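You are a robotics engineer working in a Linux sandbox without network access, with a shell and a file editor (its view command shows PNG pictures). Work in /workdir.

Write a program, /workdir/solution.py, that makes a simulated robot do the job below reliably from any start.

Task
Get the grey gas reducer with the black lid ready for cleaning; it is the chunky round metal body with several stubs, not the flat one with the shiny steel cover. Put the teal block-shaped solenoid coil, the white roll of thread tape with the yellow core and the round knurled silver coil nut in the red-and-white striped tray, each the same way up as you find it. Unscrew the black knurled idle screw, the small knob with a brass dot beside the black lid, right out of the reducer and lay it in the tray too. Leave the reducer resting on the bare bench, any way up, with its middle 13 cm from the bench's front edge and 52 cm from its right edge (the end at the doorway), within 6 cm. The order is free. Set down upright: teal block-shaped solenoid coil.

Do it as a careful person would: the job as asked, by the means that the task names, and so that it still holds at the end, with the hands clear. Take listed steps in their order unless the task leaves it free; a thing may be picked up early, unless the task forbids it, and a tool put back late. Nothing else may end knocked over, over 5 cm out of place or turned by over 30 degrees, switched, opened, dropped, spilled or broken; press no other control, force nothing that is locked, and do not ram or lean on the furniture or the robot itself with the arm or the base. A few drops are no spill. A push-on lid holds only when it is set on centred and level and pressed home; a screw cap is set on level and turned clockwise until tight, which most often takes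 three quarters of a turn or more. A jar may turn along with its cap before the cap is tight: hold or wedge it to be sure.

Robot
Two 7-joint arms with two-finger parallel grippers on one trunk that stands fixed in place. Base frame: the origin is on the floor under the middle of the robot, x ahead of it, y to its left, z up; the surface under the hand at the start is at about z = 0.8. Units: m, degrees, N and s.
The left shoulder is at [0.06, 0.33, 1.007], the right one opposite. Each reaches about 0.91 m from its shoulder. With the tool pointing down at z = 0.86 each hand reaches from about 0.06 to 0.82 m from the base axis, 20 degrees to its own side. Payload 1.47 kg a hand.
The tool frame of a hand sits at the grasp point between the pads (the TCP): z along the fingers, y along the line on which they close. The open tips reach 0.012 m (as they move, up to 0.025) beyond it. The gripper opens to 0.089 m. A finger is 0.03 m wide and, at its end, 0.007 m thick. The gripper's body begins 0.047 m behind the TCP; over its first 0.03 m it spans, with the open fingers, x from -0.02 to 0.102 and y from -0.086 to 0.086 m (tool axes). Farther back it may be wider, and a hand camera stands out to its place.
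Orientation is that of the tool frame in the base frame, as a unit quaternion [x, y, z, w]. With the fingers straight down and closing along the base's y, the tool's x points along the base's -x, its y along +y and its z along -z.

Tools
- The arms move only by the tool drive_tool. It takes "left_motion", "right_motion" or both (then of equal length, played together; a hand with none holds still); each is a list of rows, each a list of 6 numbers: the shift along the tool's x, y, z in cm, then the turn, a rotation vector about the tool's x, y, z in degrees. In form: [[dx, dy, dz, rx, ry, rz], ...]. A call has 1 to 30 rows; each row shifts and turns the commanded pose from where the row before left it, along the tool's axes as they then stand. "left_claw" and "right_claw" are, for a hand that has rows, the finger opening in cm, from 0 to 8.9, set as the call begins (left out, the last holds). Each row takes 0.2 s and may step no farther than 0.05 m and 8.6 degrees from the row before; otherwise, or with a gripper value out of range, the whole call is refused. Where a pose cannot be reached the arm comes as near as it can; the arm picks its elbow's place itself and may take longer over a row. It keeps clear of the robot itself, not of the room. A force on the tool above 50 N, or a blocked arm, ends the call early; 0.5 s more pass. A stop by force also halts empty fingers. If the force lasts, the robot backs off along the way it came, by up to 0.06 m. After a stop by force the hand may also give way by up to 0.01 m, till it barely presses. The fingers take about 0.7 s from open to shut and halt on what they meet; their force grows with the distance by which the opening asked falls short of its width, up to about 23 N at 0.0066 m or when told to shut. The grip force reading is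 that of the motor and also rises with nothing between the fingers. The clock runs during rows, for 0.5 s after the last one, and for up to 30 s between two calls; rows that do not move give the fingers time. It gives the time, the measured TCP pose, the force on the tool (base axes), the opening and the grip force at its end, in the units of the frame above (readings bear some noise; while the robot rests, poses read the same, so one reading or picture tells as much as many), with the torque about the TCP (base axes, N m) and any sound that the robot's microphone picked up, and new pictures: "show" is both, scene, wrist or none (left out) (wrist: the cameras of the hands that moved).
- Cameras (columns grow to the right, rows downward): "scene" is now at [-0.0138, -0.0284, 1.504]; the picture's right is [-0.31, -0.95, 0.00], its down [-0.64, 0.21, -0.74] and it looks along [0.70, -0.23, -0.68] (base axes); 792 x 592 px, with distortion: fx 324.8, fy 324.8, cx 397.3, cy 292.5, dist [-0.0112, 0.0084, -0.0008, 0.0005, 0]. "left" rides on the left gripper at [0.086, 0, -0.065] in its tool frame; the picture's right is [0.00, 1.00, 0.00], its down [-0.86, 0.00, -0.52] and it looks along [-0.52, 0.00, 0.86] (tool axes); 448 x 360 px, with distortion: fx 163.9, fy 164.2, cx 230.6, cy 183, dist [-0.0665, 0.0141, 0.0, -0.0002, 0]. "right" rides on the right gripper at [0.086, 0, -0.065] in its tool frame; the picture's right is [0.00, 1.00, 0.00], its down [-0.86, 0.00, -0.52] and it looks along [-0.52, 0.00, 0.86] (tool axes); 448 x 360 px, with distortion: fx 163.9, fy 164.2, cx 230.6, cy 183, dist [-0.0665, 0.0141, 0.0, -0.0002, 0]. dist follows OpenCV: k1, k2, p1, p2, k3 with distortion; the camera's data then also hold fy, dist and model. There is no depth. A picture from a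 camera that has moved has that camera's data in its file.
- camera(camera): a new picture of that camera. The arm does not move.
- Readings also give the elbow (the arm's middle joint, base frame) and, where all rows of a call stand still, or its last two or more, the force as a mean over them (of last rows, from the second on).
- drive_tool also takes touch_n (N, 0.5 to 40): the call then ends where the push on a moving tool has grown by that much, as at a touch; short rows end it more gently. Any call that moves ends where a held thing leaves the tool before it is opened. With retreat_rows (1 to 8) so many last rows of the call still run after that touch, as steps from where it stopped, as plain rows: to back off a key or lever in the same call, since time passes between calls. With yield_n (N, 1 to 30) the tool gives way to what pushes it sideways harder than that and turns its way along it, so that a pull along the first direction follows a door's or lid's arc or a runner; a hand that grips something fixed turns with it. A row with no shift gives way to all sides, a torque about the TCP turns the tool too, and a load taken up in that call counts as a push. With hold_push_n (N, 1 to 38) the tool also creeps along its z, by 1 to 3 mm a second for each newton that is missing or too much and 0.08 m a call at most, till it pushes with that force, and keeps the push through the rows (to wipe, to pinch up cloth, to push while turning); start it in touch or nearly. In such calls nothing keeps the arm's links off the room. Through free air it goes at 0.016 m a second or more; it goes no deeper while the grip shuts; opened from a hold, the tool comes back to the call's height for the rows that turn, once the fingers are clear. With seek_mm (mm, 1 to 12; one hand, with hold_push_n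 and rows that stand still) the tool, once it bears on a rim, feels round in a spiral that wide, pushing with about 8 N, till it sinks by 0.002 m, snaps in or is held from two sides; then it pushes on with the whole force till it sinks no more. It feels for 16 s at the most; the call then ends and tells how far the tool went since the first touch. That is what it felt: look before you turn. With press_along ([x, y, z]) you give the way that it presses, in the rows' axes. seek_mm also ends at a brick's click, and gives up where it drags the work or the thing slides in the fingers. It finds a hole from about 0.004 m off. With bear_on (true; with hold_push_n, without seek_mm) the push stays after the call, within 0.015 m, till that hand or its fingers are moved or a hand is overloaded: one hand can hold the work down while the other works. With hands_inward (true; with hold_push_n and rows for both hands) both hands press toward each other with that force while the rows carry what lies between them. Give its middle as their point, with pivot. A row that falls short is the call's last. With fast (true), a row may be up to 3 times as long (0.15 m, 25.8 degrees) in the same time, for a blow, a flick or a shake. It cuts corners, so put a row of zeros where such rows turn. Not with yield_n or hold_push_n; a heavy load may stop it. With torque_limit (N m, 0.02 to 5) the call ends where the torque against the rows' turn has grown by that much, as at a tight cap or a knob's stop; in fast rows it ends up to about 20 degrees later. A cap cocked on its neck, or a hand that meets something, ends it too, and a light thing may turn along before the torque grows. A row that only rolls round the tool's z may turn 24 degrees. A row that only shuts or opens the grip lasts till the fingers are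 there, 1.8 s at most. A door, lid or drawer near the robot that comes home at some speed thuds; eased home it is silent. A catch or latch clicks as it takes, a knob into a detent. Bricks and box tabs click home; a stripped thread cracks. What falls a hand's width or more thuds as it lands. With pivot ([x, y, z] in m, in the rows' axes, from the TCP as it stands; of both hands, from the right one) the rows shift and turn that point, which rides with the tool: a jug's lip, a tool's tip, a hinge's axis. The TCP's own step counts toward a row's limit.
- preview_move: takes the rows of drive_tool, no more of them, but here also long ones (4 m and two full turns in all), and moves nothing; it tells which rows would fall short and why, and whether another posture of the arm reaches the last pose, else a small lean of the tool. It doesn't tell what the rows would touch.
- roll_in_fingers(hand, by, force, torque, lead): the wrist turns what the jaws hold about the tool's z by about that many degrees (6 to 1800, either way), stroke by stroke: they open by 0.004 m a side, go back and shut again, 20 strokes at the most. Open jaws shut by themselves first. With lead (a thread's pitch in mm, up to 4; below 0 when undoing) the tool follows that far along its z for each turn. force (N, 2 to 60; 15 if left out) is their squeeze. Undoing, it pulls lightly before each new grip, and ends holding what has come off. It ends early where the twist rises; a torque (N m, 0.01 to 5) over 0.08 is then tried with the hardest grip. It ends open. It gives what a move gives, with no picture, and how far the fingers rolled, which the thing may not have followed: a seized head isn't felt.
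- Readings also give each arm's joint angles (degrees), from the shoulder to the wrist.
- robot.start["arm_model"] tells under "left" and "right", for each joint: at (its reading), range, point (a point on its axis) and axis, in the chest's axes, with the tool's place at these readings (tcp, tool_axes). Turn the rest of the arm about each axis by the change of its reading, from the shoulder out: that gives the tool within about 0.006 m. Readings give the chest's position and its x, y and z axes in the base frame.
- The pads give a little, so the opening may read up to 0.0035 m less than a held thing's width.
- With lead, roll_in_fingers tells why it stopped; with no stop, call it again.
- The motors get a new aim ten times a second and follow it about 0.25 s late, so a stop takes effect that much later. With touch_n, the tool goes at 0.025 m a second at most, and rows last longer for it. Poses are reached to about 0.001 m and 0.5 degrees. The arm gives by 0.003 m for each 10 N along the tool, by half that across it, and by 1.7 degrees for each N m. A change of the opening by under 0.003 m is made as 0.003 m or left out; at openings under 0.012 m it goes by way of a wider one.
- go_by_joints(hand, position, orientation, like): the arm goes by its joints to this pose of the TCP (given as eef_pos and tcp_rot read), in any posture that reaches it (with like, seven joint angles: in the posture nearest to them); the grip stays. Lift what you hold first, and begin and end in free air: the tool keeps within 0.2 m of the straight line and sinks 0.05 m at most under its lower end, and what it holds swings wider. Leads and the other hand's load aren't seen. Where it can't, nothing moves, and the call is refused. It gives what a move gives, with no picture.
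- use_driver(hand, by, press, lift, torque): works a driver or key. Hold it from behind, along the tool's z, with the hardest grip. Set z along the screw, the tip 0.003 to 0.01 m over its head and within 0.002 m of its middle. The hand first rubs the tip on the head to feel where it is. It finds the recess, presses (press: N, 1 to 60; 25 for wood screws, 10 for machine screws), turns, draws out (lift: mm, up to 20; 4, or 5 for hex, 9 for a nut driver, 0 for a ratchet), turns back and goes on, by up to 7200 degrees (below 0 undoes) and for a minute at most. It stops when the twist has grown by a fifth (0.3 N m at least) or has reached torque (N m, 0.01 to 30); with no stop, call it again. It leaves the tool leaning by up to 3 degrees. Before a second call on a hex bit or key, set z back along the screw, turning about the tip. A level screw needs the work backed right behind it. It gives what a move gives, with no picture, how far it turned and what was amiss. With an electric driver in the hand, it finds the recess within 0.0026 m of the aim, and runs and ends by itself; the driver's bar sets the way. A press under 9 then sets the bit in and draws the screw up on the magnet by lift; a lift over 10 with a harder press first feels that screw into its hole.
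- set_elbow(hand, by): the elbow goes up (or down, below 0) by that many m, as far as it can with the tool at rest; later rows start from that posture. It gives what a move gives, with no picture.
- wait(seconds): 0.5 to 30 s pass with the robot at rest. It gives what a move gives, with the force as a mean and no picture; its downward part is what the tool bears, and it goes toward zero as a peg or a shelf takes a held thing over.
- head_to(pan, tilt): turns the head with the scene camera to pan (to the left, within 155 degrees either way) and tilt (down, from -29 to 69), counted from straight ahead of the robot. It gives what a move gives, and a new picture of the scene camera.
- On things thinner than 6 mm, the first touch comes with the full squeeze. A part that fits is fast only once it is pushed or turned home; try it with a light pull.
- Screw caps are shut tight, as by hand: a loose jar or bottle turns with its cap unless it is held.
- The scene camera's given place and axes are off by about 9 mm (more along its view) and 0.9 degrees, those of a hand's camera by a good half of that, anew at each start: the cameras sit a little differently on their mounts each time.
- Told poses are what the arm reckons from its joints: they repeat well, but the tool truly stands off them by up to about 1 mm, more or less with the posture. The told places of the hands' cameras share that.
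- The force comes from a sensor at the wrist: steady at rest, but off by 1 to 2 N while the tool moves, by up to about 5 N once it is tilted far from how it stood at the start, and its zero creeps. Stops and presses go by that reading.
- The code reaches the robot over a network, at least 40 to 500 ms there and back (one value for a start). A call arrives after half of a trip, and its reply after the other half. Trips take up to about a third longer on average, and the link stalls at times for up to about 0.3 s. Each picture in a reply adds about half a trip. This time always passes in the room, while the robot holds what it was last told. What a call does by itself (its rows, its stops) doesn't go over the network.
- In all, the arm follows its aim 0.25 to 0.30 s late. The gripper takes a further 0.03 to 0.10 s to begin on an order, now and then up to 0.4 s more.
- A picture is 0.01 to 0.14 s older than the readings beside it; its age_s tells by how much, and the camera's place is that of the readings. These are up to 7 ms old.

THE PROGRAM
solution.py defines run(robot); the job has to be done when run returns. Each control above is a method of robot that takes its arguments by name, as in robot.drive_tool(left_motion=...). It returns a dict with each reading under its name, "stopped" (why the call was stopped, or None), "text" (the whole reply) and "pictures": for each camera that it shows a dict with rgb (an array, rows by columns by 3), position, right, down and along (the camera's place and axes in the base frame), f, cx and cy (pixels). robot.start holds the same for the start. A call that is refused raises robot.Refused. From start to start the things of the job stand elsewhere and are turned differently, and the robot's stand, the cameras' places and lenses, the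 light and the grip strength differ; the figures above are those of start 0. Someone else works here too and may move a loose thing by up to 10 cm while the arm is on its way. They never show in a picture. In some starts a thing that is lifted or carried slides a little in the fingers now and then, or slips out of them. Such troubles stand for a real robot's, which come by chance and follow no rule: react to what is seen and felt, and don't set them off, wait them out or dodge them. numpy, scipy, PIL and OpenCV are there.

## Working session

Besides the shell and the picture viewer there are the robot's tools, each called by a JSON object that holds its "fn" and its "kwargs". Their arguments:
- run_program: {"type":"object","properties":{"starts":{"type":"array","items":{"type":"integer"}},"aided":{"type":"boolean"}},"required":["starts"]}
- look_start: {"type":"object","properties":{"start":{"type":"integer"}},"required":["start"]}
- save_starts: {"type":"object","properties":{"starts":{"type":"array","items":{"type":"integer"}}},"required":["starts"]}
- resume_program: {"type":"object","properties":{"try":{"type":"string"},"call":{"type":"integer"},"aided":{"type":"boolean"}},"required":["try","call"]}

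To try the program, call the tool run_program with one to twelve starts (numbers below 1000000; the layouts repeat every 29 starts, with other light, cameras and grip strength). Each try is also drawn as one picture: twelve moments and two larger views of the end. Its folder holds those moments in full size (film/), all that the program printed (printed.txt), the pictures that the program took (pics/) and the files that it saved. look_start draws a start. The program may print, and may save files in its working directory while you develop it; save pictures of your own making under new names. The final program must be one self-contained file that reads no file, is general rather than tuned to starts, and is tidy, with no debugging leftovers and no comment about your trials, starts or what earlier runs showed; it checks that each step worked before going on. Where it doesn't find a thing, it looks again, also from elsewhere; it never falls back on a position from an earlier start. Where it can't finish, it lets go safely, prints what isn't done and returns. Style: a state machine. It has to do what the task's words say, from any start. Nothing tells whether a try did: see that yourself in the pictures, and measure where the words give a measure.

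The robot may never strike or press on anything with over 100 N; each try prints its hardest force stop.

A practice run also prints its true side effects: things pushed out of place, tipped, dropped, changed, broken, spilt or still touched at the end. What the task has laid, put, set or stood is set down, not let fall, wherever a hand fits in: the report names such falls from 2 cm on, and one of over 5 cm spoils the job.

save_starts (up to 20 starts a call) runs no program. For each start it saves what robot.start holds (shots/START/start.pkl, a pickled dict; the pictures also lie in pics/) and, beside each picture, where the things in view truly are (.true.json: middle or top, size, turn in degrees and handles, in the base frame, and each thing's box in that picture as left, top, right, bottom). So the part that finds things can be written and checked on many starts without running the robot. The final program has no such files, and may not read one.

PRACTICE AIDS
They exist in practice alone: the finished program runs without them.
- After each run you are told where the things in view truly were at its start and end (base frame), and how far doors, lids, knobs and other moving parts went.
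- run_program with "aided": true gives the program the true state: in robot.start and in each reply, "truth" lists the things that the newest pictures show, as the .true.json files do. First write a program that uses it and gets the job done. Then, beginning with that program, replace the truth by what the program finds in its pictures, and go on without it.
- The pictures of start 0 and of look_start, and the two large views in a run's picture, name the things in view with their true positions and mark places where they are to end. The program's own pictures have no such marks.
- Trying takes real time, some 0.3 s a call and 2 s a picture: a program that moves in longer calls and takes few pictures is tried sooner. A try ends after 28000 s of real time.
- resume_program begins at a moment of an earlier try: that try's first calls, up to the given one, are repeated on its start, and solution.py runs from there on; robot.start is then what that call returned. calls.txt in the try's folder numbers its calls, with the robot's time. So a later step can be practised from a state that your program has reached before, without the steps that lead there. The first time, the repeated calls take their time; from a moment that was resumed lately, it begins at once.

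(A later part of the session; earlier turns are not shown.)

```bash
cd /workdir; for s in 200 204 206 202 209; do echo "=== $s"; sed -n '/STAND IT/,/GRIP_REDUCER/p' runs/053_start$s/log.txt | grep -E "saw screw|missed|SETBACK|plan|FORGOT|early|POSTP|width" | cut -c1-130; done;  echo; grep -E "coil|SETBACK|early|POSTP" runs/053_start207/log.txt | grep -vE "CHOOSE|APPROACH_PART" | cut -c1-170
```

```text
=== 200
 816.3    saw screw 1 views 0.51/26 err [-1.3  2.1  0.3] yaw 0.0 tilt 0/90 
 816.3    FORGOTTEN
 840.6    saw screw 4 views 0.56/101 err [ 0.4  2.1 -1.1] yaw 0.0 tilt 0/90 rival 0.46/83 at [0.68  0.054 0.813]
 840.6    plan right [0.682 0.011 0.834] heading 105 lean 45 w 0.019 open 0.039  
 846.9    saw screw 1 views 0.54/28 err [-1.5  3.6 -1.1] yaw 0.0 tilt 0/90 
 848.2    saw screw 1 views 0.49/25 err [-2.1  2.7 -1.1] yaw 0.0 tilt 0/90 
 853.6    width 0.0192 [-0.87 -0.28  1.77]
 864.2    saw screw 1 views 0.52/27 err [-1.3  1.5  0.3] yaw 0.0 tilt 0/90 
 864.2    FORGOTTEN
 890.9    saw screw 4 views 0.56/102 err [ 0.4  2.  -1.2] yaw 0.0 tilt 0/90 rival 0.45/81 at [0.622 0.096 0.814]
 890.9    plan right [0.639 0.054 0.834] heading 106 lean 45 w 0.019 open 0.039  
 897.5    saw screw 1 views 0.51/27 BAD err [-2.5  4.3 -1.2] yaw 0.0 tilt 0/90 
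 898.9    saw screw 1 views 0.43/22 BAD err [-4.   2.4 -1.2] yaw 0.0 tilt 0/90 
 900.8    plan right [0.628 0.052 0.83 ] heading 83 lean 0 w 0.019 open 0.039  
 903.6    saw screw 1 views 0.53/28 err [-0.9  1.4 -1.2] yaw 0.0 tilt 0/90 
 904.8    saw screw 1 views 0.60/31 err [ 0.8  1.7 -1.2] yaw 0.0 tilt 0/90 
 906.9    early 25.7 [-3.1 -4.5  2. ]
 906.9 SETBACK the fingers met something on their way down to the screw
 928.3    saw screw 4 views 0.56/102 err [-0.1  1.6  0. ] yaw 0.0 tilt 0/90 rival 0.45/82 at [0.63  0.097 0.813]
 928.3    plan right [0.634 0.069 0.831] heading -166 lean 0 w 0.032 open 0.052  
 931.8    saw screw 1 views 0.61/32 err [0.  0.5 0. ] yaw 0.0 tilt 0/90 
 933.2    saw screw 1 views 0.52/27 err [-1.2  1.   0. ] yaw 0.0 tilt 0/90 
 938.6    width 0.0325 [ 0.28 -0.34  0.38]
 949.2    saw screw 1 views 0.54/28 BAD err [-3.3  0.3  5.3] yaw 0.0 tilt 0/90 
 949.2    FORGOTTEN
 980.3    saw screw 4 views 0.61/110 err [ 0.7  1.8 -0.3] yaw 0.0 tilt 0/90 rival 0.39/60 at [0.409 0.02  0.811]
 980.3    plan right [0.55  0.071 0.827] heading 107 lean 0 w 0.019 open 0.039  
 984.0    saw screw 1 views 0.59/31 err [-0.5  2.9  0.3] yaw 0.0 tilt 0/90 
 985.3    saw screw 1 views 0.63/34 err [0.1 2.2 0.3] yaw 0.0 tilt 0/90 
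 990.6    width 0.0187 [ 0.2  -0.3   0.31]
1003.8    saw screw 1 views 0.59/31 err [ 1.3  0.8 -1.7] yaw 0.0 tilt 0/90 
=== 204
 610.3    saw screw 1 views 0.60/32 err [-0.8  1.1  0.3] yaw 0.0 tilt 0/90 
 610.3    FORGOTTEN
 633.4    saw screw 4 views 0.65/119 err [-1.2  1.4  0.8] yaw 0.0 tilt 0/90 rival 0.45/37 at [ 0.43  -0.122  0.808]
 633.4    plan right [0.594 0.066 0.832] heading 114 lean 0 w 0.019 open 0.039  
 637.3    saw screw 1 views 0.68/36 err [-0.1  1.4  0.8] yaw 0.0 tilt 0/90 
 639.1    saw screw 1 views 0.66/35 err [0.  1.7 0.8] yaw 0.0 tilt 0/90 
 645.5    width 0.0189 [-0.49 -0.02  0.17]
 656.7    saw screw 1 views 0.65/34 BAD err [-0.2  4.   5.3] yaw 0.0 tilt 0/90 
 656.7    FORGOTTEN
 686.8    saw screw 4 views 0.67/121 err [-0.4  1.9  1.3] yaw 0.0 tilt 0/90 rival 0.52/95 at [0.569 0.065 0.81 ]
 686.8    plan right [0.565 0.049 0.828] heading 121 lean 0 w 0.019 open 0.039  
 690.7    saw screw 1 views 0.65/34 err [0.3 2.4 1.3] yaw 0.0 tilt 0/90 
 692.5    saw screw 1 views 0.67/36 err [0.6 1.9 1.3] yaw 0.0 tilt 0/90 
 696.8    early 1.9 [-1.2 -0.5  0.3]
 700.1    width 0.0189 [-0.55 -0.19  0.17]
 710.1    saw screw 1 views 0.65/35 BAD err [0.1 3.5 5.3] yaw 0.0 tilt 0/90 
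 710.1    plan right [0.578 0.016 0.832] heading -60 lean 61 w 0.019 open 0.039  
 735.8    saw screw 1 views 0.65/35 BAD err [-0.2  3.1  5.3] yaw 0.0 tilt 0/90 
 737.8    saw screw 1 views 0.62/33 BAD err [0.2 1.8 5.3] yaw 0.0 tilt 0/90 
 744.0    width 0.0189 [ 0.49 -1.83  1.15]
 758.3    saw screw 1 views 0.52/30 BAD err [ 3.7 -7.   5. ] yaw 0.0 tilt 90/180 
 758.3    FORGOTTEN
 773.6    saw screw 4 views 0.62/133 err [0.7 2.2 0.8] yaw 0.0 tilt 90/180 rival 0.44/39 at [0.786 0.048 0.813]
 773.6    plan right [0.575 0.005 0.838] heading 30 lean 0 w 0.018 open 0.038  loose
 781.0    saw screw 1 views 0.53/36 err [1.5 1.5 0.8] yaw 0.0 tilt 90/180 
 782.9    saw screw 1 views 0.50/37 err [0.7 0.7 0.8] yaw 0.0 tilt 90/180 
 789.2    width 0.0181 [-0.44  0.    0.94]
 800.2    saw screw 1 views 0.56/38 err [ 0.5  0.5 -2. ] yaw 0.0 tilt 90/180 
=== 206
 520.6    saw screw 1 views 0.58/30 BAD err [-1.   0.3  5.3] yaw 0.0 tilt 0/90 
 520.6    FORGOTTEN
 540.4    saw screw 4 views 0.63/115 err [-1.9 -0.1  0.7] yaw 0.0 tilt 0/90 rival 0.48/87 at [ 0.525 -0.095  0.81 ]
 540.4    plan right [ 0.557 -0.12   0.827] heading -62 lean 0 w 0.019 open 0.039  
 548.9    saw screw 1 views 0.59/31 err [-1.9  0.5  0.7] yaw 0.0 tilt 0/90 
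 550.3    saw screw 1 views 0.55/29 err [-2.3  0.7  0.7] yaw 0.0 tilt 0/90 
 555.5    width 0.0187 [ 0.01 -0.05 -0.28]
 566.1    missed screw 1 views rival 0.43/22 at [ 0.591 -0.023  0.814] truth [0.58, -0.017, 0.809]
 578.3    saw screw 4 views 0.55/100 err [2.  2.5 1.2] yaw 0.0 tilt 0/90 rival 0.46/67 at [ 0.502 -0.195  0.812]
 578.3    plan right [ 0.58  -0.012  0.828] heading -48 lean 61 w 0.019 open 0.039  
 603.3    saw screw 1 views 0.61/32 err [-1.6 -0.3  1.2] yaw 0.0 tilt 0/90 
 603.3    FORGOTTEN
 621.0    saw screw 4 views 0.61/111 err [-1.8 -0.6  1.4] yaw 0.0 tilt 0/90 rival 0.45/47 at [ 0.414 -0.191  0.812]
 621.0    plan right [ 0.579 -0.019  0.828] heading 108 lean 0 w 0.019 open 0.039  
 624.4    saw screw 1 views 0.63/33 err [-0.8 -0.   1.4] yaw 0.0 tilt 0/90 
 625.7    saw screw 1 views 0.61/32 err [-0.2 -2.   1.4] yaw 0.0 tilt 0/90 
 629.3    early 1.7 [-0.5 -0.5  0.6]
 632.2    width 0.0192 [ 0.   -0.01 -0.48]
 644.1    saw screw 1 views 0.54/28 err [-1.  -1.9  0.3] yaw 0.0 tilt 0/90 
 644.1    plan right [ 0.645 -0.01   0.832] heading 0 lean 61 w 0.019 open 0.039  
 657.3    saw screw 1 views 0.49/26 BAD err [-2.  -5.9  0.3] yaw 0.0 tilt 0/90 
 657.3    FORGOTTEN
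 677.7    saw screw 4 views 0.60/109 err [-0.9 -2.5  0.8] yaw 0.0 tilt 0/90 rival 0.45/81 at [ 0.619 -0.011  0.814]
 677.7    plan right [ 0.65  -0.011  0.836] heading -3 lean 45 w 0.019 open 0.039  
 687.4    saw screw 1 views 0.61/32 err [-2.8 -1.8  0.8] yaw 0.0 tilt 0/90 
 688.8    saw screw 1 views 0.65/34 err [-1.6 -1.7  0.8] yaw 0.0 tilt 0/90 
 694.2    width 0.0187 [ 1.29  1.13 -0.41]
 716.6    saw screw 1 views 0.61/32 err [-0.7 -0.7 -1.7] yaw 0.0 tilt 0/90 
=== 202
 522.0    saw screw 1 views 0.58/25 BAD err [-1.7 -3.3  5.3] yaw 0.0 tilt 0/90 
 522.0    FORGOTTEN
 544.1    saw screw 4 views 0.61/110 err [-0.3 -0.5  0. ] yaw 0.0 tilt 0/90 rival 0.40/66 at [ 0.45  -0.199  0.811]
 544.1    plan right [ 0.54  -0.054  0.827] heading -12 lean 0 w 0.019 open 0.039  
 551.0    saw screw 1 views 0.57/30 err [-0.8 -1.2  0.3] yaw 0.0 tilt 0/90 
 552.4    saw screw 1 views 0.55/29 err [-1.2 -1.3  0.3] yaw 0.0 tilt 0/90 
 556.2    early 1.6 [-0.1 -0.3  0.9]
 559.1    width 0.0189 [ 0.25 -0.1   0.3 ]
 569.3    saw screw 1 views 0.53/28 err [-0.3 -2.1  0.3] yaw 0.0 tilt 0/90 
 569.3    plan right [ 0.575 -0.089  0.832] heading -13 lean 61 w 0.019 open 0.039  
 586.8    saw screw 1 views 0.48/25 BAD err [-1.9 -4.3  0.3] yaw 0.0 tilt 0/90 
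 586.8    FORGOTTEN
 609.8    saw screw 4 views 0.59/107 err [ 0.4 -2.2 -0.4] yaw 0.0 tilt 0/90 rival 0.44/80 at [ 0.551 -0.08   0.814]
 609.8    plan right [ 0.595 -0.095  0.831] heading -15 lean 0 w 0.019 open 0.039  
 617.9    saw screw 1 views 0.53/28 err [-1.  -2.5 -0.4] yaw 0.0 tilt 0/90 
 619.3    saw screw 1 views 0.51/26 err [-0.8 -1.8 -0.4] yaw 0.0 tilt 0/90 
 624.7    width 0.0192 [ 0.2  -0.04  1.58]
 635.0    saw screw 1 views 0.57/30 BAD err [ 1.4 -1.6  5.3] yaw 0.0 tilt 0/90 
 635.0    plan right [ 0.51  -0.102  0.832] heading -14 lean 61 w 0.019 open 0.039  
 650.8    saw screw 1 views 0.54/29 BAD err [-1.7 -0.2  5.3] yaw 0.0 tilt 0/90 
 652.3    saw screw 1 views 0.52/27 BAD err [-3.  -0.2  5.3] yaw 0.0 tilt 0/90 
 657.6    width 0.0189 [-0.44 -0.22  0.33]
 671.4    missed screw 1 views rival 0.46/26 at [ 0.52  -0.106  0.812] truth [0.512, -0.101, 0.816]
 671.4    FORGOTTEN
 686.6    saw screw 4 views 0.55/113 err [-0.   0.4  0. ] yaw 0.0 tilt 90/180 rival 0.38/66 at [ 0.364 -0.031  0.815]
 686.6    plan right [ 0.52  -0.099  0.837] heading 15 lean 0 w 0.019 open 0.039  loose
 694.0    saw screw 1 views 0.46/28 err [-0. -1.  0.] yaw 0.0 tilt 90/180 
 695.6    saw screw 1 views 0.46/29 err [-0.4 -0.6  0. ] yaw 0.0 tilt 90/180 
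 701.2    width 0.0189 [ 0.07 -0.3  -0.01]
 711.3    missed screw 1 views rival 0.47/28 at [ 0.426 -0.065  0.809] truth [0.426, -0.065, 0.82]
 726.5    saw screw 4 views 0.57/112 err [-0.1 -0.1 -2. ] yaw 0.0 tilt 90/180 rival 0.32/53 at [ 0.412 -0.178  0.819]
=== 209
 496.4    saw screw 1 views 0.58/31 err [ 0.  -0.2  0.3] yaw 0.0 tilt 0/90 
 496.4    FORGOTTEN
 518.5    saw screw 4 views 0.57/104 err [-1.2 -0.   1.5] yaw 0.0 tilt 0/90 rival 0.47/48 at [ 0.331 -0.238  0.815]
 518.5    plan right [ 0.513 -0.096  0.833] heading -48 lean 0 w 0.019 open 0.039  
 526.2    saw screw 1 views 0.53/28 err [-1.5 -0.   1.5] yaw 0.0 tilt 0/90 
 527.5    saw screw 1 views 0.43/22 err [-2.9 -1.3  1.5] yaw 0.0 tilt 0/90 
 533.1    width 0.0188 [ 0.51  0.12 -0.12]
 533.1 SETBACK no way was found to carry the screw
 538.8    FORGOTTEN
 550.9    saw screw 4 views 0.60/109 err [-0.2  0.5  0.9] yaw 0.0 tilt 0/90 rival 0.45/83 at [ 0.487 -0.059  0.816]
 550.9    plan right [ 0.509 -0.098  0.833] heading -54 lean 0 w 0.019 open 0.039  
 559.4    saw screw 1 views 0.49/25 err [-1.7  0.7  0.9] yaw 0.0 tilt 0/90 
 560.7    saw screw 1 views 0.43/22 err [-1.3  0.8  0.9] yaw 0.0 tilt 0/90 
 566.0    width 0.0188 [0.25 0.17 0.08]
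 576.4    saw screw 1 views 0.58/30 BAD err [ 0.8 -0.6  5.3] yaw 0.0 tilt 0/90 
 576.4    plan right [ 0.469 -0.027  0.832] heading -58 lean 61 w 0.019 open 0.039  
 599.1    saw screw 1 views 0.62/33 BAD err [-0.7  3.4  5.3] yaw 0.0 tilt 0/90 
 600.4    saw screw 1 views 0.55/29 BAD err [0.3 2.9 5.3] yaw 0.0 tilt 0/90 
 605.7    width 0.0188 [0.59 0.64 0.46]
 610.8 SETBACK stopped in row 16 (right hand): the held thing left the tool; the commanded pose is now the measured one
 614.2    FORGOTTEN
 629.4    saw screw 4 views 0.58/106 err [-0.3  0.9  0.7] yaw 0.0 tilt 0/90 rival 0.27/36 at [ 0.329 -0.222  0.814]
 629.4    plan right [ 0.455 -0.018  0.827] heading 125 lean 0 w 0.019 open 0.039  
 632.5    saw screw 1 views 0.62/33 err [0.7 0.8 0.7] yaw 0.0 tilt 0/90 
 633.8    saw screw 1 views 0.64/34 err [0.8 0.8 0.7] yaw 0.0 tilt 0/90 
 639.1    width 0.0191 [ 0.43  0.09 -0.21]
 650.2    saw screw 1 views 0.65/34 err [0.4 0.9 0.1] yaw 0.0 tilt 0/90 

  20.8    saw coil 8 views 0.76/498 err [-0.1 -1.9  0.5] yaw -0.8 tilt 4/0 
  88.9    saw coil 1 views 0.66/58 err [-0.6 -1.4  0.5] yaw -1.1 tilt 0/0 
  88.9 PICK_PART coil
  90.2    saw coil 1 views 0.67/61 err [-0.3 -1.4  0.5] yaw -1.1 tilt 0/0 
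  96.7 CARRY coil
 100.0    ~ coil [0.595, -0.053, 0.825] -126.0 0 -> [0.578, -0.063, 0.825] -131.0 0
 100.0 SETBACK stopped in row 11 (right hand): the held thing left the tool; the commanded pose is now the measured one
 100.0 RECOVER coil
 103.6 SEARCH coil
 119.3    saw coil 4 views 0.74/247 err [-0.5 -0.7  0.1] yaw -1.0 tilt 1/0 rival 0.17/47 at [ 0.455 -0.173  0.823]
 130.2    saw coil 1 views 0.65/62 err [-1.1 -0.3  0.1] yaw -1.3 tilt 0/0 
 130.2 PICK_PART coil
 131.5    saw coil 1 views 0.64/61 err [-0.9 -0.8  0.1] yaw -1.0 tilt 0/0 
 138.1 CARRY coil
 141.7    ~ coil [0.577, -0.063, 0.825] -132.0 0 -> [0.503, -0.111, 0.818] -147.0 90
 141.7 SETBACK stopped in row 12 (right hand): the held thing left the tool; the commanded pose is now the measured one
 141.7 RECOVER coil
 145.2 SEARCH coil
 158.4    saw coil 4 views 0.60/117 BAD err [ 2.8 -4.8  0.4] yaw -58.1 tilt 87/90 rival 0.18/56 at [ 0.414 -0.177  0.828]
 199.0    saw coil 1 views 0.58/56 BAD err [ 3.5 -5.6  1.6] yaw -63.0 tilt 87/90 
 199.0 PICK_PART coil
 200.3    saw coil 1 views 0.58/55 BAD err [ 3.1 -5.1  1.6] yaw -61.1 tilt 87/90 
 203.6    ~ coil [0.503, -0.111, 0.818] -147.0 90 -> [0.503, -0.111, 0.818] -57.0 90
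 203.6    early 22.0 [-0.2 -0.2  0.8]
 203.6 SETBACK the fingers met something on their way down to the coil
 203.6 RECOVER coil
 205.4    ~ coil [0.503, -0.111, 0.818] -57.0 90 -> [0.503, -0.111, 0.818] -40.0 90
 207.1 SEARCH coil
 227.1    saw coil 4 views 0.54/61 BAD err [ 2.4 -4.3  2.4] yaw -140.6 tilt 102/90 rival 0.16/48 at [ 0.414 -0.17   0.826]
 252.7    saw coil 1 views 0.45/18 BAD err [ 6.4 -5.8  4.7] yaw -145.5 tilt 102/90 
 252.7 PICK_PART coil
 254.0    saw coil 1 views 0.40/16 BAD err [ 6.9 -5.5  4.7] yaw -149.6 tilt 102/90 
 260.7    ~ coil [0.503, -0.111, 0.818] -40.0 90 -> [0.503, -0.113, 0.818] 124.0 90
 260.7 CARRY coil
 268.5    ~ coil [0.503, -0.113, 0.818] 124.0 90 -> [0.423, 0.084, 0.855] 159.0 90
 268.5 SET_DOWN coil
 272.2    ~ coil [0.423, 0.084, 0.855] 159.0 90 -> [0.423, 0.084, 0.818] 153.0 90
 274.0    ~ coil [0.423, 0.084, 0.818] 153.0 90 -> [0.423, 0.084, 0.818] -49.0 90
 275.7    missed coil 1 views rival 0.42/16 at [0.43  0.078 0.823] truth [0.423, 0.084, 0.818]
 275.7 SEARCH coil
 290.9    saw coil 4 views 0.69/115 BAD err [ 2.7 -5.5 -0.3] yaw 110.5 tilt 88/90 rival 0.13/44 at [0.445 0.084 0.818]
 992.8    ~ coil [0.423, 0.084, 0.818] -49.0 90 -> [0.423, 0.084, 0.818] -172.0 90
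 995.0    ~ coil [0.423, 0.084, 0.818] -172.0 90 -> [0.424, 0.082, 0.818] -50.0 90
 995.0    POSTPONE coil
1046.7    POSTPONE coil
1046.7    POSTPONE coil
1046.7    POSTPONE coil
1046.7 INSPECT coil
1109.5 FINISH coil
```

```bash
cd /workdir && ls src dev | head -120 && wc -l src/*.py && ls runs | tail -20
```

```text
dev:
aid.py
allm.py
base.py
build.py
c9.pkl
cam.py
data.py
devhead.py
e1.py
e2.py
e20.py
e21.py
e22.py
e23.py
e24.py
e25.py
e26.py
e27.py
e28.py
e29.py
e3.py
e30.py
e31.py
e4.py
e5.py
e6.py
e7.py
e8.py
endm.py
f.sh
kin.py
lib.py
lib_old.py
logs.py
looks0.py
m.png
m1.png
m2.png
m3.png
model.py
mont.py
sd.py
sub.py
t1.py
t10.py
t11.py
t12.py
t13.py
t14.out
t14.py
t15.py
t16.out
t16.py
t17.py
t18.out
t18.py
t19.py
t2.py
t20.py
t21.py
t22.py
t23.py
t24.py
t25.py
t26.py
t27.py
t28.py
t29.py
t3.py
t30.py
t31.py
t32.py
t33.py
t34.py
t35.py
t36.py
t37.py
t38.out
t38.py
t39.py
t4.py
t40.py
t41.out
t41.py
t42.py
t43.py
t44.py
t45.py
t46.py
t47.py
t48.py
t49.py
t5.py
t50.py
t6.py
t7.py
t8.py
t9.py
tab.py
tab2.py
tr.py
unused.py
z.png

src:
00_head.py
05_things.py
10_arm.py
20_view.py
30_match.py
35_looks.py
40_plan.py
50_job.py
  136 src/00_head.py
  103 src/05_things.py
  273 src/10_arm.py
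  102 src/20_view.py
  117 src/30_match.py
  177 src/35_looks.py
  192 src/40_plan.py
  487 src/50_job.py
 1587 total
048_start205
048_start206
048_start207
048_start208
048_start209
048_start210
048_start211
049_start201
050_start201
051_start208
052_start200
052_start204
052_start206
052_start207
053_start200
053_start202
053_start204
053_start206
053_start207
053_start209
```

```bash
cd /workdir && cat src/50_job.py
```

```text
# ---------------------------------------------------------------- the job

class State(Enum):
    SURVEY = auto()
    CHOOSE = auto()
    SEARCH = auto()
    APPROACH_PART = auto()
    PICK_PART = auto()
    APPROACH_SCREW = auto()
    UNSCREW = auto()
    GRIP_REDUCER = auto()
    CARRY = auto()
    SET_DOWN = auto()
    RECOVER = auto()
    INSPECT = auto()
    FINISH = auto()
    DONE = auto()


TASKS = {"tape": "the thread tape is not in the tray, the right way up",
         "coil": "the solenoid coil does not stand upright in the tray",
         "nut": "the coil nut is not in the tray, the right way up",
         "screw": "the idle screw does not lie in the tray",
         "reducer": "the reducer does not rest at its place on the bare bench"}
MOST_TRIES, MOST_SETBACKS, MOST_STROKES = 8, 25, 90
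# The right camera's round over the bench, mirrored for the left: what it looks at, from where, the hand's heading.
SURVEY = [((0.42, -0.15), (0.34, -0.16, 1.20), 170), ((0.58, -0.02), (0.42, -0.08, 1.12), 150),
          ((0.60, 0.00), (0.50, 0.08, 1.12), 100), ((0.55, -0.02), (0.58, 0.06, 1.13), 50),
          ((0.52, -0.05), (0.66, -0.04, 1.14), 0), ((0.56, -0.02), (0.62, -0.17, 1.12), -45),
          ((0.58, -0.02), (0.52, -0.21, 1.10), -85), ((0.62, 0.0), (0.60, -0.08, 1.15), 10)]
WORK_AREA = np.array([0.25, -0.45]), np.array([0.92, 0.42])


class Job:
    def __init__(self, robot):
        self.link = Link(robot)
        self.right, self.left = Arm(self.link, "right"), Arm(self.link, "left")
        self.arm = self.right
        self.corner = None  # of the bench
        self.known = {}  # where each thing was last known to be
        self.doubtful = set()  # the things that may no longer be there
        self.snags = []  # where the fingers met something unknown
        self.task = self.grasp = self.hold = self.release = None
        self.strokes, self.screw_is_out, self.inspected = 0, False, False
        self.tries, self.postponed, self.searches, self.counts = Counter(), Counter(), Counter(), Counter()

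    def run(self):
        state = State.SURVEY
        while state is not State.DONE:
            log(state.name, self.task or '')  #DEV
            try:
                state = getattr(self, state.name.lower())()
            except Setback as setback:
                log('SETBACK', setback)  #DEV
                self.counts["setbacks"] += 1
                over = state is State.FINISH or self.counts["setbacks"] > MOST_SETBACKS + 3
                state = State.DONE if over else State.RECOVER
        for task in self.pending():
            print(f"Not done: {TASKS[task]}.")

    # what is known

    @property
    def goal(self):
        return compose(self.corner, Pose(GOAL_FROM_CORNER, np.eye(3)))

    def sure(self):
        return {name: pose for name, pose in self.known.items() if name not in self.doubtful}

    def obstacles(self, without=None, reserved=()):
        surroundings = [] if self.corner is None else [placed(SURROUNDINGS, self.corner)]
        return Obstacles({name: pose for name, pose in self.known.items() if name != without},
                         [*surroundings, *self.snags, *reserved])

    def is_done(self, name):
        sure = self.sure()
        if name not in sure or "tray" not in sure or self.corner is None:
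            return False
        pose = sure[name]
        if name == "reducer":
            return np.linalg.norm((pose.p - self.goal.p)[:2]) < 0.045 and foot_of(name, pose) < BENCH_Z + 0.008
        right_way_up = name in ANY_WAY_UP or is_upright(pose)
        return right_way_up and in_tray(pose, sure["tray"]) and foot_of(name, pose) < BENCH_Z + 0.011

    def pending(self):
        return [task for task in TASKS if not self.is_done(task)]

    def note(self, name, pose):
        """Records a sighting, or that the thing was not seen; returns whether it was."""
        if pose is None:
            self.doubtful.add(name)
            return False
        if name == "tray" and name in self.known and gap(pose, self.known[name])[0] > 0.006:
            for part in [part for part in PARTS if part in self.known and in_tray(self.known[part], self.known[name])]:
                self.known[part] = compose(pose, relative(self.known[part], self.known[name]))
        self.known[name] = pose
        self.doubtful.discard(name)
        self.searches[name] = 0
        return True

    def see(self, name, *views, strictness=1.0):
        return self.note(name, track(name, self.known[name], views, self.sure(), strictness))

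    # looking

    def use(self, arm):
        if arm is not self.arm:
            self.arm.park(self.obstacles())
            self.arm = arm
        return arm

    def travel(self, goal, opening=None):
        self.arm.travel(goal, self.obstacles(), opening, self.hold.load if self.hold else None)

    def look(self):
        return self.arm.look(self.hold.load if self.hold else None)

    def overview(self):
        """Pictures of the whole work area, each time from slightly other places; the first calibrate the camera."""
        arm, views = self.arm, []
        mirror = np.array([1, -arm.side, 1])
        offset = 0.03 * level(100 * self.counts["overviews", arm]) if self.counts["overviews", arm] else 0.0
        self.counts["overviews", arm] += 1
        if arm.pose.p[2] < 1.05:
            self.travel(arm.ready, WIDE_OPEN)
        for target, eye, heading in SURVEY:
            pose = looking_at(mirror * (*target, MAT_Z), mirror * eye + offset, -arm.side * heading)
            if arm.posture(pose) is not None:
                arm.jump(pose)
                views.append(self.look())
        if arm.camera_error is None:
            arm.camera_error = mounting_error(views)
            for view in views:
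                view.correct(arm.camera_error)
        return views

    def look_round(self, point, attempt=0):
        """Pictures of a place on the bench from several sides."""
        bearing = azimuth_of(point - self.arm.shoulder)
        sides = bearing - self.arm.side * (np.array([-120, -40, 40, 120]) + (0, 25, -15)[attempt % 3])
        return self.look_from(np.append(point[:2], MAT_Z + 0.01), [(side, 0.13, 0.16, side) for side in sides])

    def look_at_reducer(self, attempt=0):
        """Pictures of the reducer from the side of its stubs."""
        reducer = self.known["reducer"]
        yaw, wider = azimuth_of(reducer.R[:, 0]), 1 + 0.15 * attempt
        return self.look_from(reducer.p, [(yaw + side, wider * reach, wider * height, yaw + heading)
                                          for side, reach, height, heading
                                          in ((10, 0.17, 0.20, -25), (85, 0.12, 0.24, -5), (55, 0.17, 0.17, -5))])

    def look_from(self, point, viewpoints):
        """Pictures from those viewpoints (side, distance, height, heading) that the hand can get to, or near to."""
        arm, views, obstacles = self.arm, [], self.obstacles()
        shape = np.vstack([hand_shape(WIDE_OPEN)] + ([as_spheres(self.hold.load)] if self.hold else []))
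        for side, distance, height, heading in viewpoints:
            inward = unit((arm.shoulder - point) * [1, 1, 0])
            eyes = (point + distance * level(side) + (height + higher) * Z + nearer * inward
                    for nearer, higher in itertools.product((0.0, 0.05, 0.1, 0.16), (0.0, 0.04, 0.09)))
            poses = (looking_at(point, eye, heading, PAST_THE_LOAD if self.hold else CAMERA_AXIS) for eye in eyes)
            pose = next((pose for pose in poses if obstacles.clearance(shape, [pose]) > 0.03
                         and arm.posture(pose) is not None), None)
            try:
                if pose is not None:
                    self.travel(pose, WIDE_OPEN)
                    views.append(self.look())
            except NoWay:
                log('   no way to viewpoint', side)  #DEV
                continue
        if len(views) < 2:
            raise Setback("too few viewpoints could be reached")
        return views

    # the states

    def survey(self):
        """Finds the bench's corner and all things that are not surely known."""
        self.counts["surveys"] += 1
        if self.counts["surveys"] == 1:
            self.left.jump(self.left.rest)
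        self.use(self.right)
        views = self.overview()
        for name in LOOKS:
            if name not in self.sure() and (name != "screw" or self.screw_is_out):
                self.note(name, search(name, views, *WORK_AREA, self.sure()))
        if self.corner is None and "tray" in self.known:
            self.corner = find_corner(views, (0.15, -0.8), self.known["tray"].p[:2] - 0.07)
        return State.CHOOSE

    def choose(self):
        """Picks the next task, and first has whatever it needs looked for."""
        if self.counts["setbacks"] > MOST_SETBACKS:
            return State.FINISH
        if self.corner is None:
            return State.SURVEY if self.counts["surveys"] < 4 else State.FINISH
        if any(self.searches[name] < 2 + self.postponed[name] for name in self.doubtful):
            return State.SEARCH
        if self.hold:
            return State.CARRY
        if "tray" in self.doubtful:
            self.postponed["tray"] += 1
            return State.CHOOSE if self.postponed["tray"] < 4 else State.FINISH
        open_tasks = [task for task in self.pending() if self.tries[task] < MOST_TRIES]
        if "screw" in open_tasks and "reducer" in open_tasks and not self.screw_is_out:
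            open_tasks.remove("reducer")  # at its new place the knob is hard to reach
        if not open_tasks:
            return State.FINISH if self.inspected else State.INSPECT
        self.task = min(open_tasks, key=lambda task: self.postponed[task] + self.tries[task] // 4)
        self.tries[self.task] += 1
        self.inspected = False
        in_reducer = self.task == "screw" and not self.screw_is_out
        if ("reducer" if in_reducer else self.task) in self.doubtful:
            return self.postpone()
        if in_reducer:
            return State.APPROACH_SCREW
        return State.GRIP_REDUCER if self.task == "reducer" else State.APPROACH_PART

    def postpone(self):
        log('   POSTPONE', self.task)  #DEV
        self.postponed[self.task] += 1
        self.snags = []
        return State.CHOOSE

    def search(self):
        """Looks for a doubtful thing round its last place, and every third time over the whole bench."""
        name = min((name for name in LOOKS if name in self.doubtful), key=lambda name: self.searches[name]
                   - self.postponed[name])
        attempt = self.searches[name]
        self.searches[name] += 1
        if name not in self.known or attempt % 3 == 2:
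            views, area = self.overview(), WORK_AREA
        else:
            point = self.known[name].p
            if name == "reducer":
                self.use(self.arm if self.hold else self.right)
                views = self.look_at_reducer(1 + attempt % 3)
            else:
                views = self.look_round(point, attempt)
            area = point[:2] - 0.2, point[:2] + 0.2
        self.note(name, search(name, views, *area, self.sure()))
        return State.CHOOSE

    def targets(self, name, on_bench, lying=None):
        """Where a thing may be set down. In the tray, room is left for the tape, which needs the most."""
        if name == "reducer":
            return reducer_places(self.goal, self.obstacles(name))
        attitude = np.eye(3) if lying is None else lying
        if on_bench:
            return spare_places(name, attitude, self.corner, self.obstacles(name))
        tray = self.known["tray"]
        reserved = [] if name == "tape" or self.is_done("tape") else [placed(TAPE_SHAFT, tray)]
        return tray_places(name, attitude, tray, self.obstacles(name, reserved))

    def choose_grasp(self, name):
        """A grasp for taking a part to the tray, else for standing it up on the bench, else for merely moving it."""
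        pose, obstacles = self.known[name], self.obstacles(name)
        for on_bench, loose in ((False, False), (False, True) if name in ANY_WAY_UP else (True, False), (True, True)):
            targets = self.targets(name, on_bench, pose.R if loose else None)
            grasp = plan_grasp(name, pose, loose, (self.right, self.left), targets, obstacles)
            if grasp:
                log('   plan', grasp.arm.name, grasp.pose.p.round(3), 'heading', round(heading_of(grasp.pose.R)), 'lean', round(180 - tilt_of(grasp.pose.R)), 'w %.3f open %.3f' % grasp[2:4], 'bench' * on_bench, 'loose' * loose)  #DEV
                return grasp
        return None

    def approach_part(self):
        self.grasp = self.choose_grasp(self.task)
        if self.grasp is None:
            return self.postpone()
        arm, tool, _, opening, _ = self.grasp
        if self.use(arm).camera_error is None:
            self.overview()
        self.travel(backed(tool, HOVER), opening)
        return State.PICK_PART if self.follow_part() else State.CHOOSE

    def follow_part(self):
        """Moves the grasp along with a fresh sighting of the part; returns whether it is still good."""
        before = self.known[self.task]
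        if not self.see(self.task, self.look(), strictness=0.7):
            return False
        after, tool = self.known[self.task], self.grasp.pose
        turn = 0 if self.task in ROUND_PARTS else rotation_vector(after.R @ before.R.T)[2]
        self.grasp = self.grasp._replace(pose=Pose(after.p + rz(turn) @ (tool.p - before.p), rz(turn) @ tool.R))
        return np.linalg.norm(after.p - before.p) < 0.01 and abs(turn) < 15

    def pick_part(self):
        arm, name, part = self.arm, self.task, PARTS[self.task]
        arm.go(backed(self.grasp.pose, min(part.height, WIDE_BAND) + 0.012), step=0.02)
        if not self.follow_part():
            arm.go(backed(self.grasp.pose, HOVER), step=0.02)
            return State.CHOOSE
        _, tool, width, opening, loose = self.grasp
        arm.go(backed(tool, min(part.height, WIDE_BAND) + 0.006), step=0.02)
        self.doubtful.add(name)
        if arm.feel(tool):
            log('   early', (gap(arm.pose, tool)[0] * 1000).round(1), arm.force)  #DEV
            if gap(arm.pose, tool)[0] > 0.35 * part.height:
                tips = np.outer((-1, 1), (opening / 2 + 0.004) * Y) + fingertip(opening) * Z
                self.snags.append(placed(tips, arm.pose))
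                raise Setback(f"the fingers met something on their way down to the {name}")
            arm.go(backed(arm.pose, 0.002))
        found = arm.grip(part.width - 0.010)
        log('   width', found, arm.force)  #DEV
        if not (part.width if loose else width) - 0.005 < found < width + 0.005:
            raise Setback(f"the fingers did not close on the {name}")
        return self.take(hold_of(name, self.known[name], arm.pose, found, loose))

    def take(self, hold):
        self.hold, self.snags = hold, []
        self.known.pop(hold.name, None)
        self.doubtful.discard(hold.name)
        return State.CARRY

    def let_go(self):
        """Opens the fingers and takes them away from the thing, which is to be looked at before it counts."""
        arm, hold = self.arm, self.hold
        self.hold = None
        self.known[hold.name] = compose(arm.pose, inverted(hold.tool))
        self.doubtful.add(hold.name)
        if hold.name == "reducer":
            arm.grip(WIDE_OPEN)
            sink = arm.pose.p[2] - MAT_Z - drum_grip(REDUCER_STANCE).p[2]
            if sink > 0.002:  # it has tipped in the grip and lies on the lower finger, which lets it down
                arm.feel(at_height(backed(arm.pose, sink), arm.pose.p[2] - sink), 16.0)
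            log('   sunk', (1000 * (arm.pose.p[2] - BENCH_Z - drum_grip(REDUCER_STANCE).p[2])).round(1), arm.force)  #DEV
            arm.go(backed(arm.pose, 0.10), step=0.015)
        else:
            arm.grip(hold.width + RELEASE_PLAY)
            arm.go(shifted(arm.pose, HOVER * Z), step=0.015)

    def approach_screw(self):
        arm = self.use(self.right)
        views = self.look_at_reducer()
        if not self.see("reducer", *views):
            return State.CHOOSE
        grip = knob_grip(self.known["reducer"])
        self.travel(backed(grip, 0.06), PARTS["screw"].width + KNOB_PLAY)
        arm.go(backed(grip, 0.03))
        raised = min(self.strokes * STROKE_LEAD, THREAD_LENGTH)
        knob = compose(self.known["reducer"], Pose(KNOB_TOP + (raised - KNOB_HALF) * Z, np.eye(3)))
        if self.tries["screw"] % 2 and not shows(KNOB, knob, self.look(), 0.003):  # every other try goes by touch
            self.doubtful.add("reducer")
            raise Setback("the knob is not where it should be")
        if arm.feel(grip) and gap(arm.pose, grip)[0] > 0.003:
            self.doubtful.add("reducer")
            raise Setback("the fingers met something on their way to the screw")
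        return State.UNSCREW

    def unscrew(self):
        """Turns the knob a sixth of a turn at a time; near the end of its thread, tries whether it comes away."""
        arm, width, rest = self.arm, PARTS["screw"].width, None
        grip = arm.pose  #DEV
        for stroke in range(MOST_STROKES):
            stopped = arm.rows([STILL] * 2 + [[0, 0, 0, 0, 0, -20]] * 3, width - 0.009)
            if stroke % 8 == 0: log('   stroke', stroke, arm.opening, ((arm.pose.p - grip.p) @ grip.R * 1000).round(1), gap(arm.pose, grip)[1].round(1), versus('reducer', self.known['reducer']), TRUTH.get('screw', {}).get('centre'))  #DEV
            if stopped or abs(arm.opening - width) > 0.004:
                if stroke == 0 and self.strokes > 0 and arm.opening < width:
                    self.screw_is_out = True
                    self.note("screw", standing("screw", np.eye(3), at_height(arm.pose, MAT_Z).p))
                    self.doubtful.add("screw")
                raise Setback("the fingers did not close on the knob")
            self.strokes += 1
            if rest is not None and self.strokes * STROKE_LEAD > THREAD_LENGTH - 0.0007 and self.comes_away(rest):
                self.screw_is_out = True
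                self.take(drawn_screw(arm.opening))
                arm.go(backed(arm.pose, 0.025), step=0.005)
                return State.CARRY
            arm.grip(width + KNOB_PLAY)
            rest = arm.force
            if arm.rows([[0, 0, 0, 0, 0, 20]] * 3):
                raise Setback("the fingers caught on the reducer")
        raise Setback("the screw does not come out")

    def comes_away(self, rest):
        """Pulls a little further each time; if something holds against it, eases the hand back."""
        arm, pulled = self.arm, 0.0
        for pull in (0.15, 0.15, 0.2, 0.4):
            arm.rows([[0, 0, -pull, 0, 0, 0]] + [STILL] * 4)
            pulled += pull
            log('   pull', self.strokes, pulled, ((arm.force - rest) @ arm.pose.R).round(1), arm.opening, TRUTH.get('reducer', {}).get('tilt'))  #DEV
            if (arm.force - rest) @ arm.pose.R[:, 2] > 1.5:
                arm.rows([[0, 0, pulled, 0, 0, 0]])
                return False
        return arm.opening > PARTS["screw"].width - 0.004

    def grip_reducer(self):
        arm = self.use(self.right)
        views = self.look_at_reducer()
        if not self.see("reducer", *views):
            return State.CHOOSE
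        self.travel(backed(drum_grip(self.known["reducer"]), 0.10), WIDE_OPEN)
        views.append(self.look())
        if not (self.see("reducer", views[-1], strictness=0.85) and self.see("reducer", *views)):
            return State.CHOOSE
        grip = drum_grip(self.known["reducer"])
        arm.go(backed(grip, 0.075), step=0.02)
        self.doubtful.add("reducer")
        arm.feel(grip, 4.0)
        log('   short', (gap(arm.pose, grip)[0] * 1000).round(1), gap(arm.pose, grip)[1].round(1), arm.force, arm.joints)  #DEV
        if gap(arm.pose, grip)[0] > 0.005:
            raise Setback("the fingers did not get round the reducer")
        width = arm.grip(DRUM_WIDTH - 0.025)
        log('   width', width, arm.force)  #DEV
        if abs(width - DRUM_WIDTH) > 0.007:
            raise Setback("the fingers did not close on the reducer")
        return self.take(hold_of("reducer", self.known["reducer"], arm.pose, width))

    def carry(self):
        """Takes the held thing low over the bench to above its place."""
        arm, hold, obstacles = self.arm, self.hold, self.obstacles()
        for_tray = hold.name in ANY_WAY_UP or (hold.name in PARTS and hold.lying is None)
        for on_bench in (False, True) if for_tray and "tray" not in self.doubtful else (True,):
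            targets = self.targets(hold.name, on_bench, hold.lying)
            plan = plan_carry(arm, arm.pose, arm.joints, hold, targets, obstacles)
            if plan:
                break
        else:
            raise NoWay(f"no way was found to carry the {hold.name}")
        self.release, way = plan
        log('   carry', 'bench' * on_bench, 'foot %.3f' % placed(hold.load, way[-1])[:, 2].min(), 'heading', round(heading_of(self.release.R)), 'slot', (relative(compose(self.release, inverted(hold.tool)), self.known['tray']).p * 1000).round())  #DEV
        dev_carry(self, way)  #DEV
        # The arm sags under the reducer, and if that slips, the fingers would drag it on by a stub.
        leg, slack = (3, 0.02) if hold.name == "reducer" else (len(way), 0.008)
        for first in range(0, len(way), leg):
            arm.arrive(way[first:first + leg], slack=slack)
            if arm.opening < hold.width - 0.006:
                raise Setback(f"the {hold.name} has slipped out")
        if on_bench or self.counts["tray missed"] > 5 or shows(TRAY, self.known["tray"], self.look(), 0.004):
            return State.SET_DOWN
        self.counts["tray missed"] += 1
        self.doubtful.add("tray")
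        return State.CHOOSE

    def set_down(self):
        """Lowers the held thing until it touches, lets go and looks whether it rests there."""
        arm, name, above = self.arm, self.hold.name, self.arm.pose
        target = compose(self.release, inverted(self.hold.tool))
        touched = arm.feel(shifted(self.release, -0.007 * Z), {"reducer": 9.0, "screw": 1.5}.get(name, 2.5))
        log('   down', touched, ((arm.pose.p - self.release.p) * 1000).round(1), arm.force, arm.opening)  #DEV
        early = touched and arm.pose.p[2] > self.release.p[2] + 0.014
        if early and name != "reducer" and not self.counts["blocked", name]:
            self.counts["blocked", name] += 1
            arm.go(above, step=0.01)
            self.doubtful |= {"tray"} | {part for part in PARTS if self.is_done(part)}
            return State.CHOOSE
        self.let_go()
        self.known[name] = target
        self.see(name, self.look())
        return State.CHOOSE

    def recover(self):
        """Gets the hand into free air after a setback. What it still holds is set down where it is."""
        arm, hold = self.arm, self.hold
        log('   recover', arm.pose.p, arm.opening, arm.force, self.link.reading['stopped'])  #DEV
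        if hold:
            if arm.opening > hold.width - 0.006 and not self.link.has_dropped:
                arm.feel(shifted(arm.pose, (BENCH_Z - 0.005 - placed(hold.load, arm.pose)[:, 2].min()) * Z),
                         9.0 if hold.name == "reducer" else 2.5)
            self.let_go()
        elif arm.pose.p[2] < 1.0:
            arm.grip(arm.opening + 0.012)
            arm.play(between(arm.pose, backed(arm.pose, 0.09), 0.02, 7.0))
        return State.CHOOSE

    def inspect(self):
        """Looks afresh at all that has been done."""
        self.inspected = True
        self.counts["inspections"] += 1
        if self.counts["inspections"] < 4:
            self.use(self.right)
            if self.is_done("reducer"):
                self.see("reducer", *self.look_at_reducer())
            views = self.look_round(self.known["tray"].p)
            for name in ["tray"] + [part for part in PARTS if self.is_done(part)]:
                self.see(name, *views)
        return State.CHOOSE

    def finish(self):
        if self.hold:
            self.recover()
        self.arm.park(self.obstacles())
        return State.DONE


def run(robot):
    robot = Spy(robot)  #DEV
    Job(robot).run()
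```

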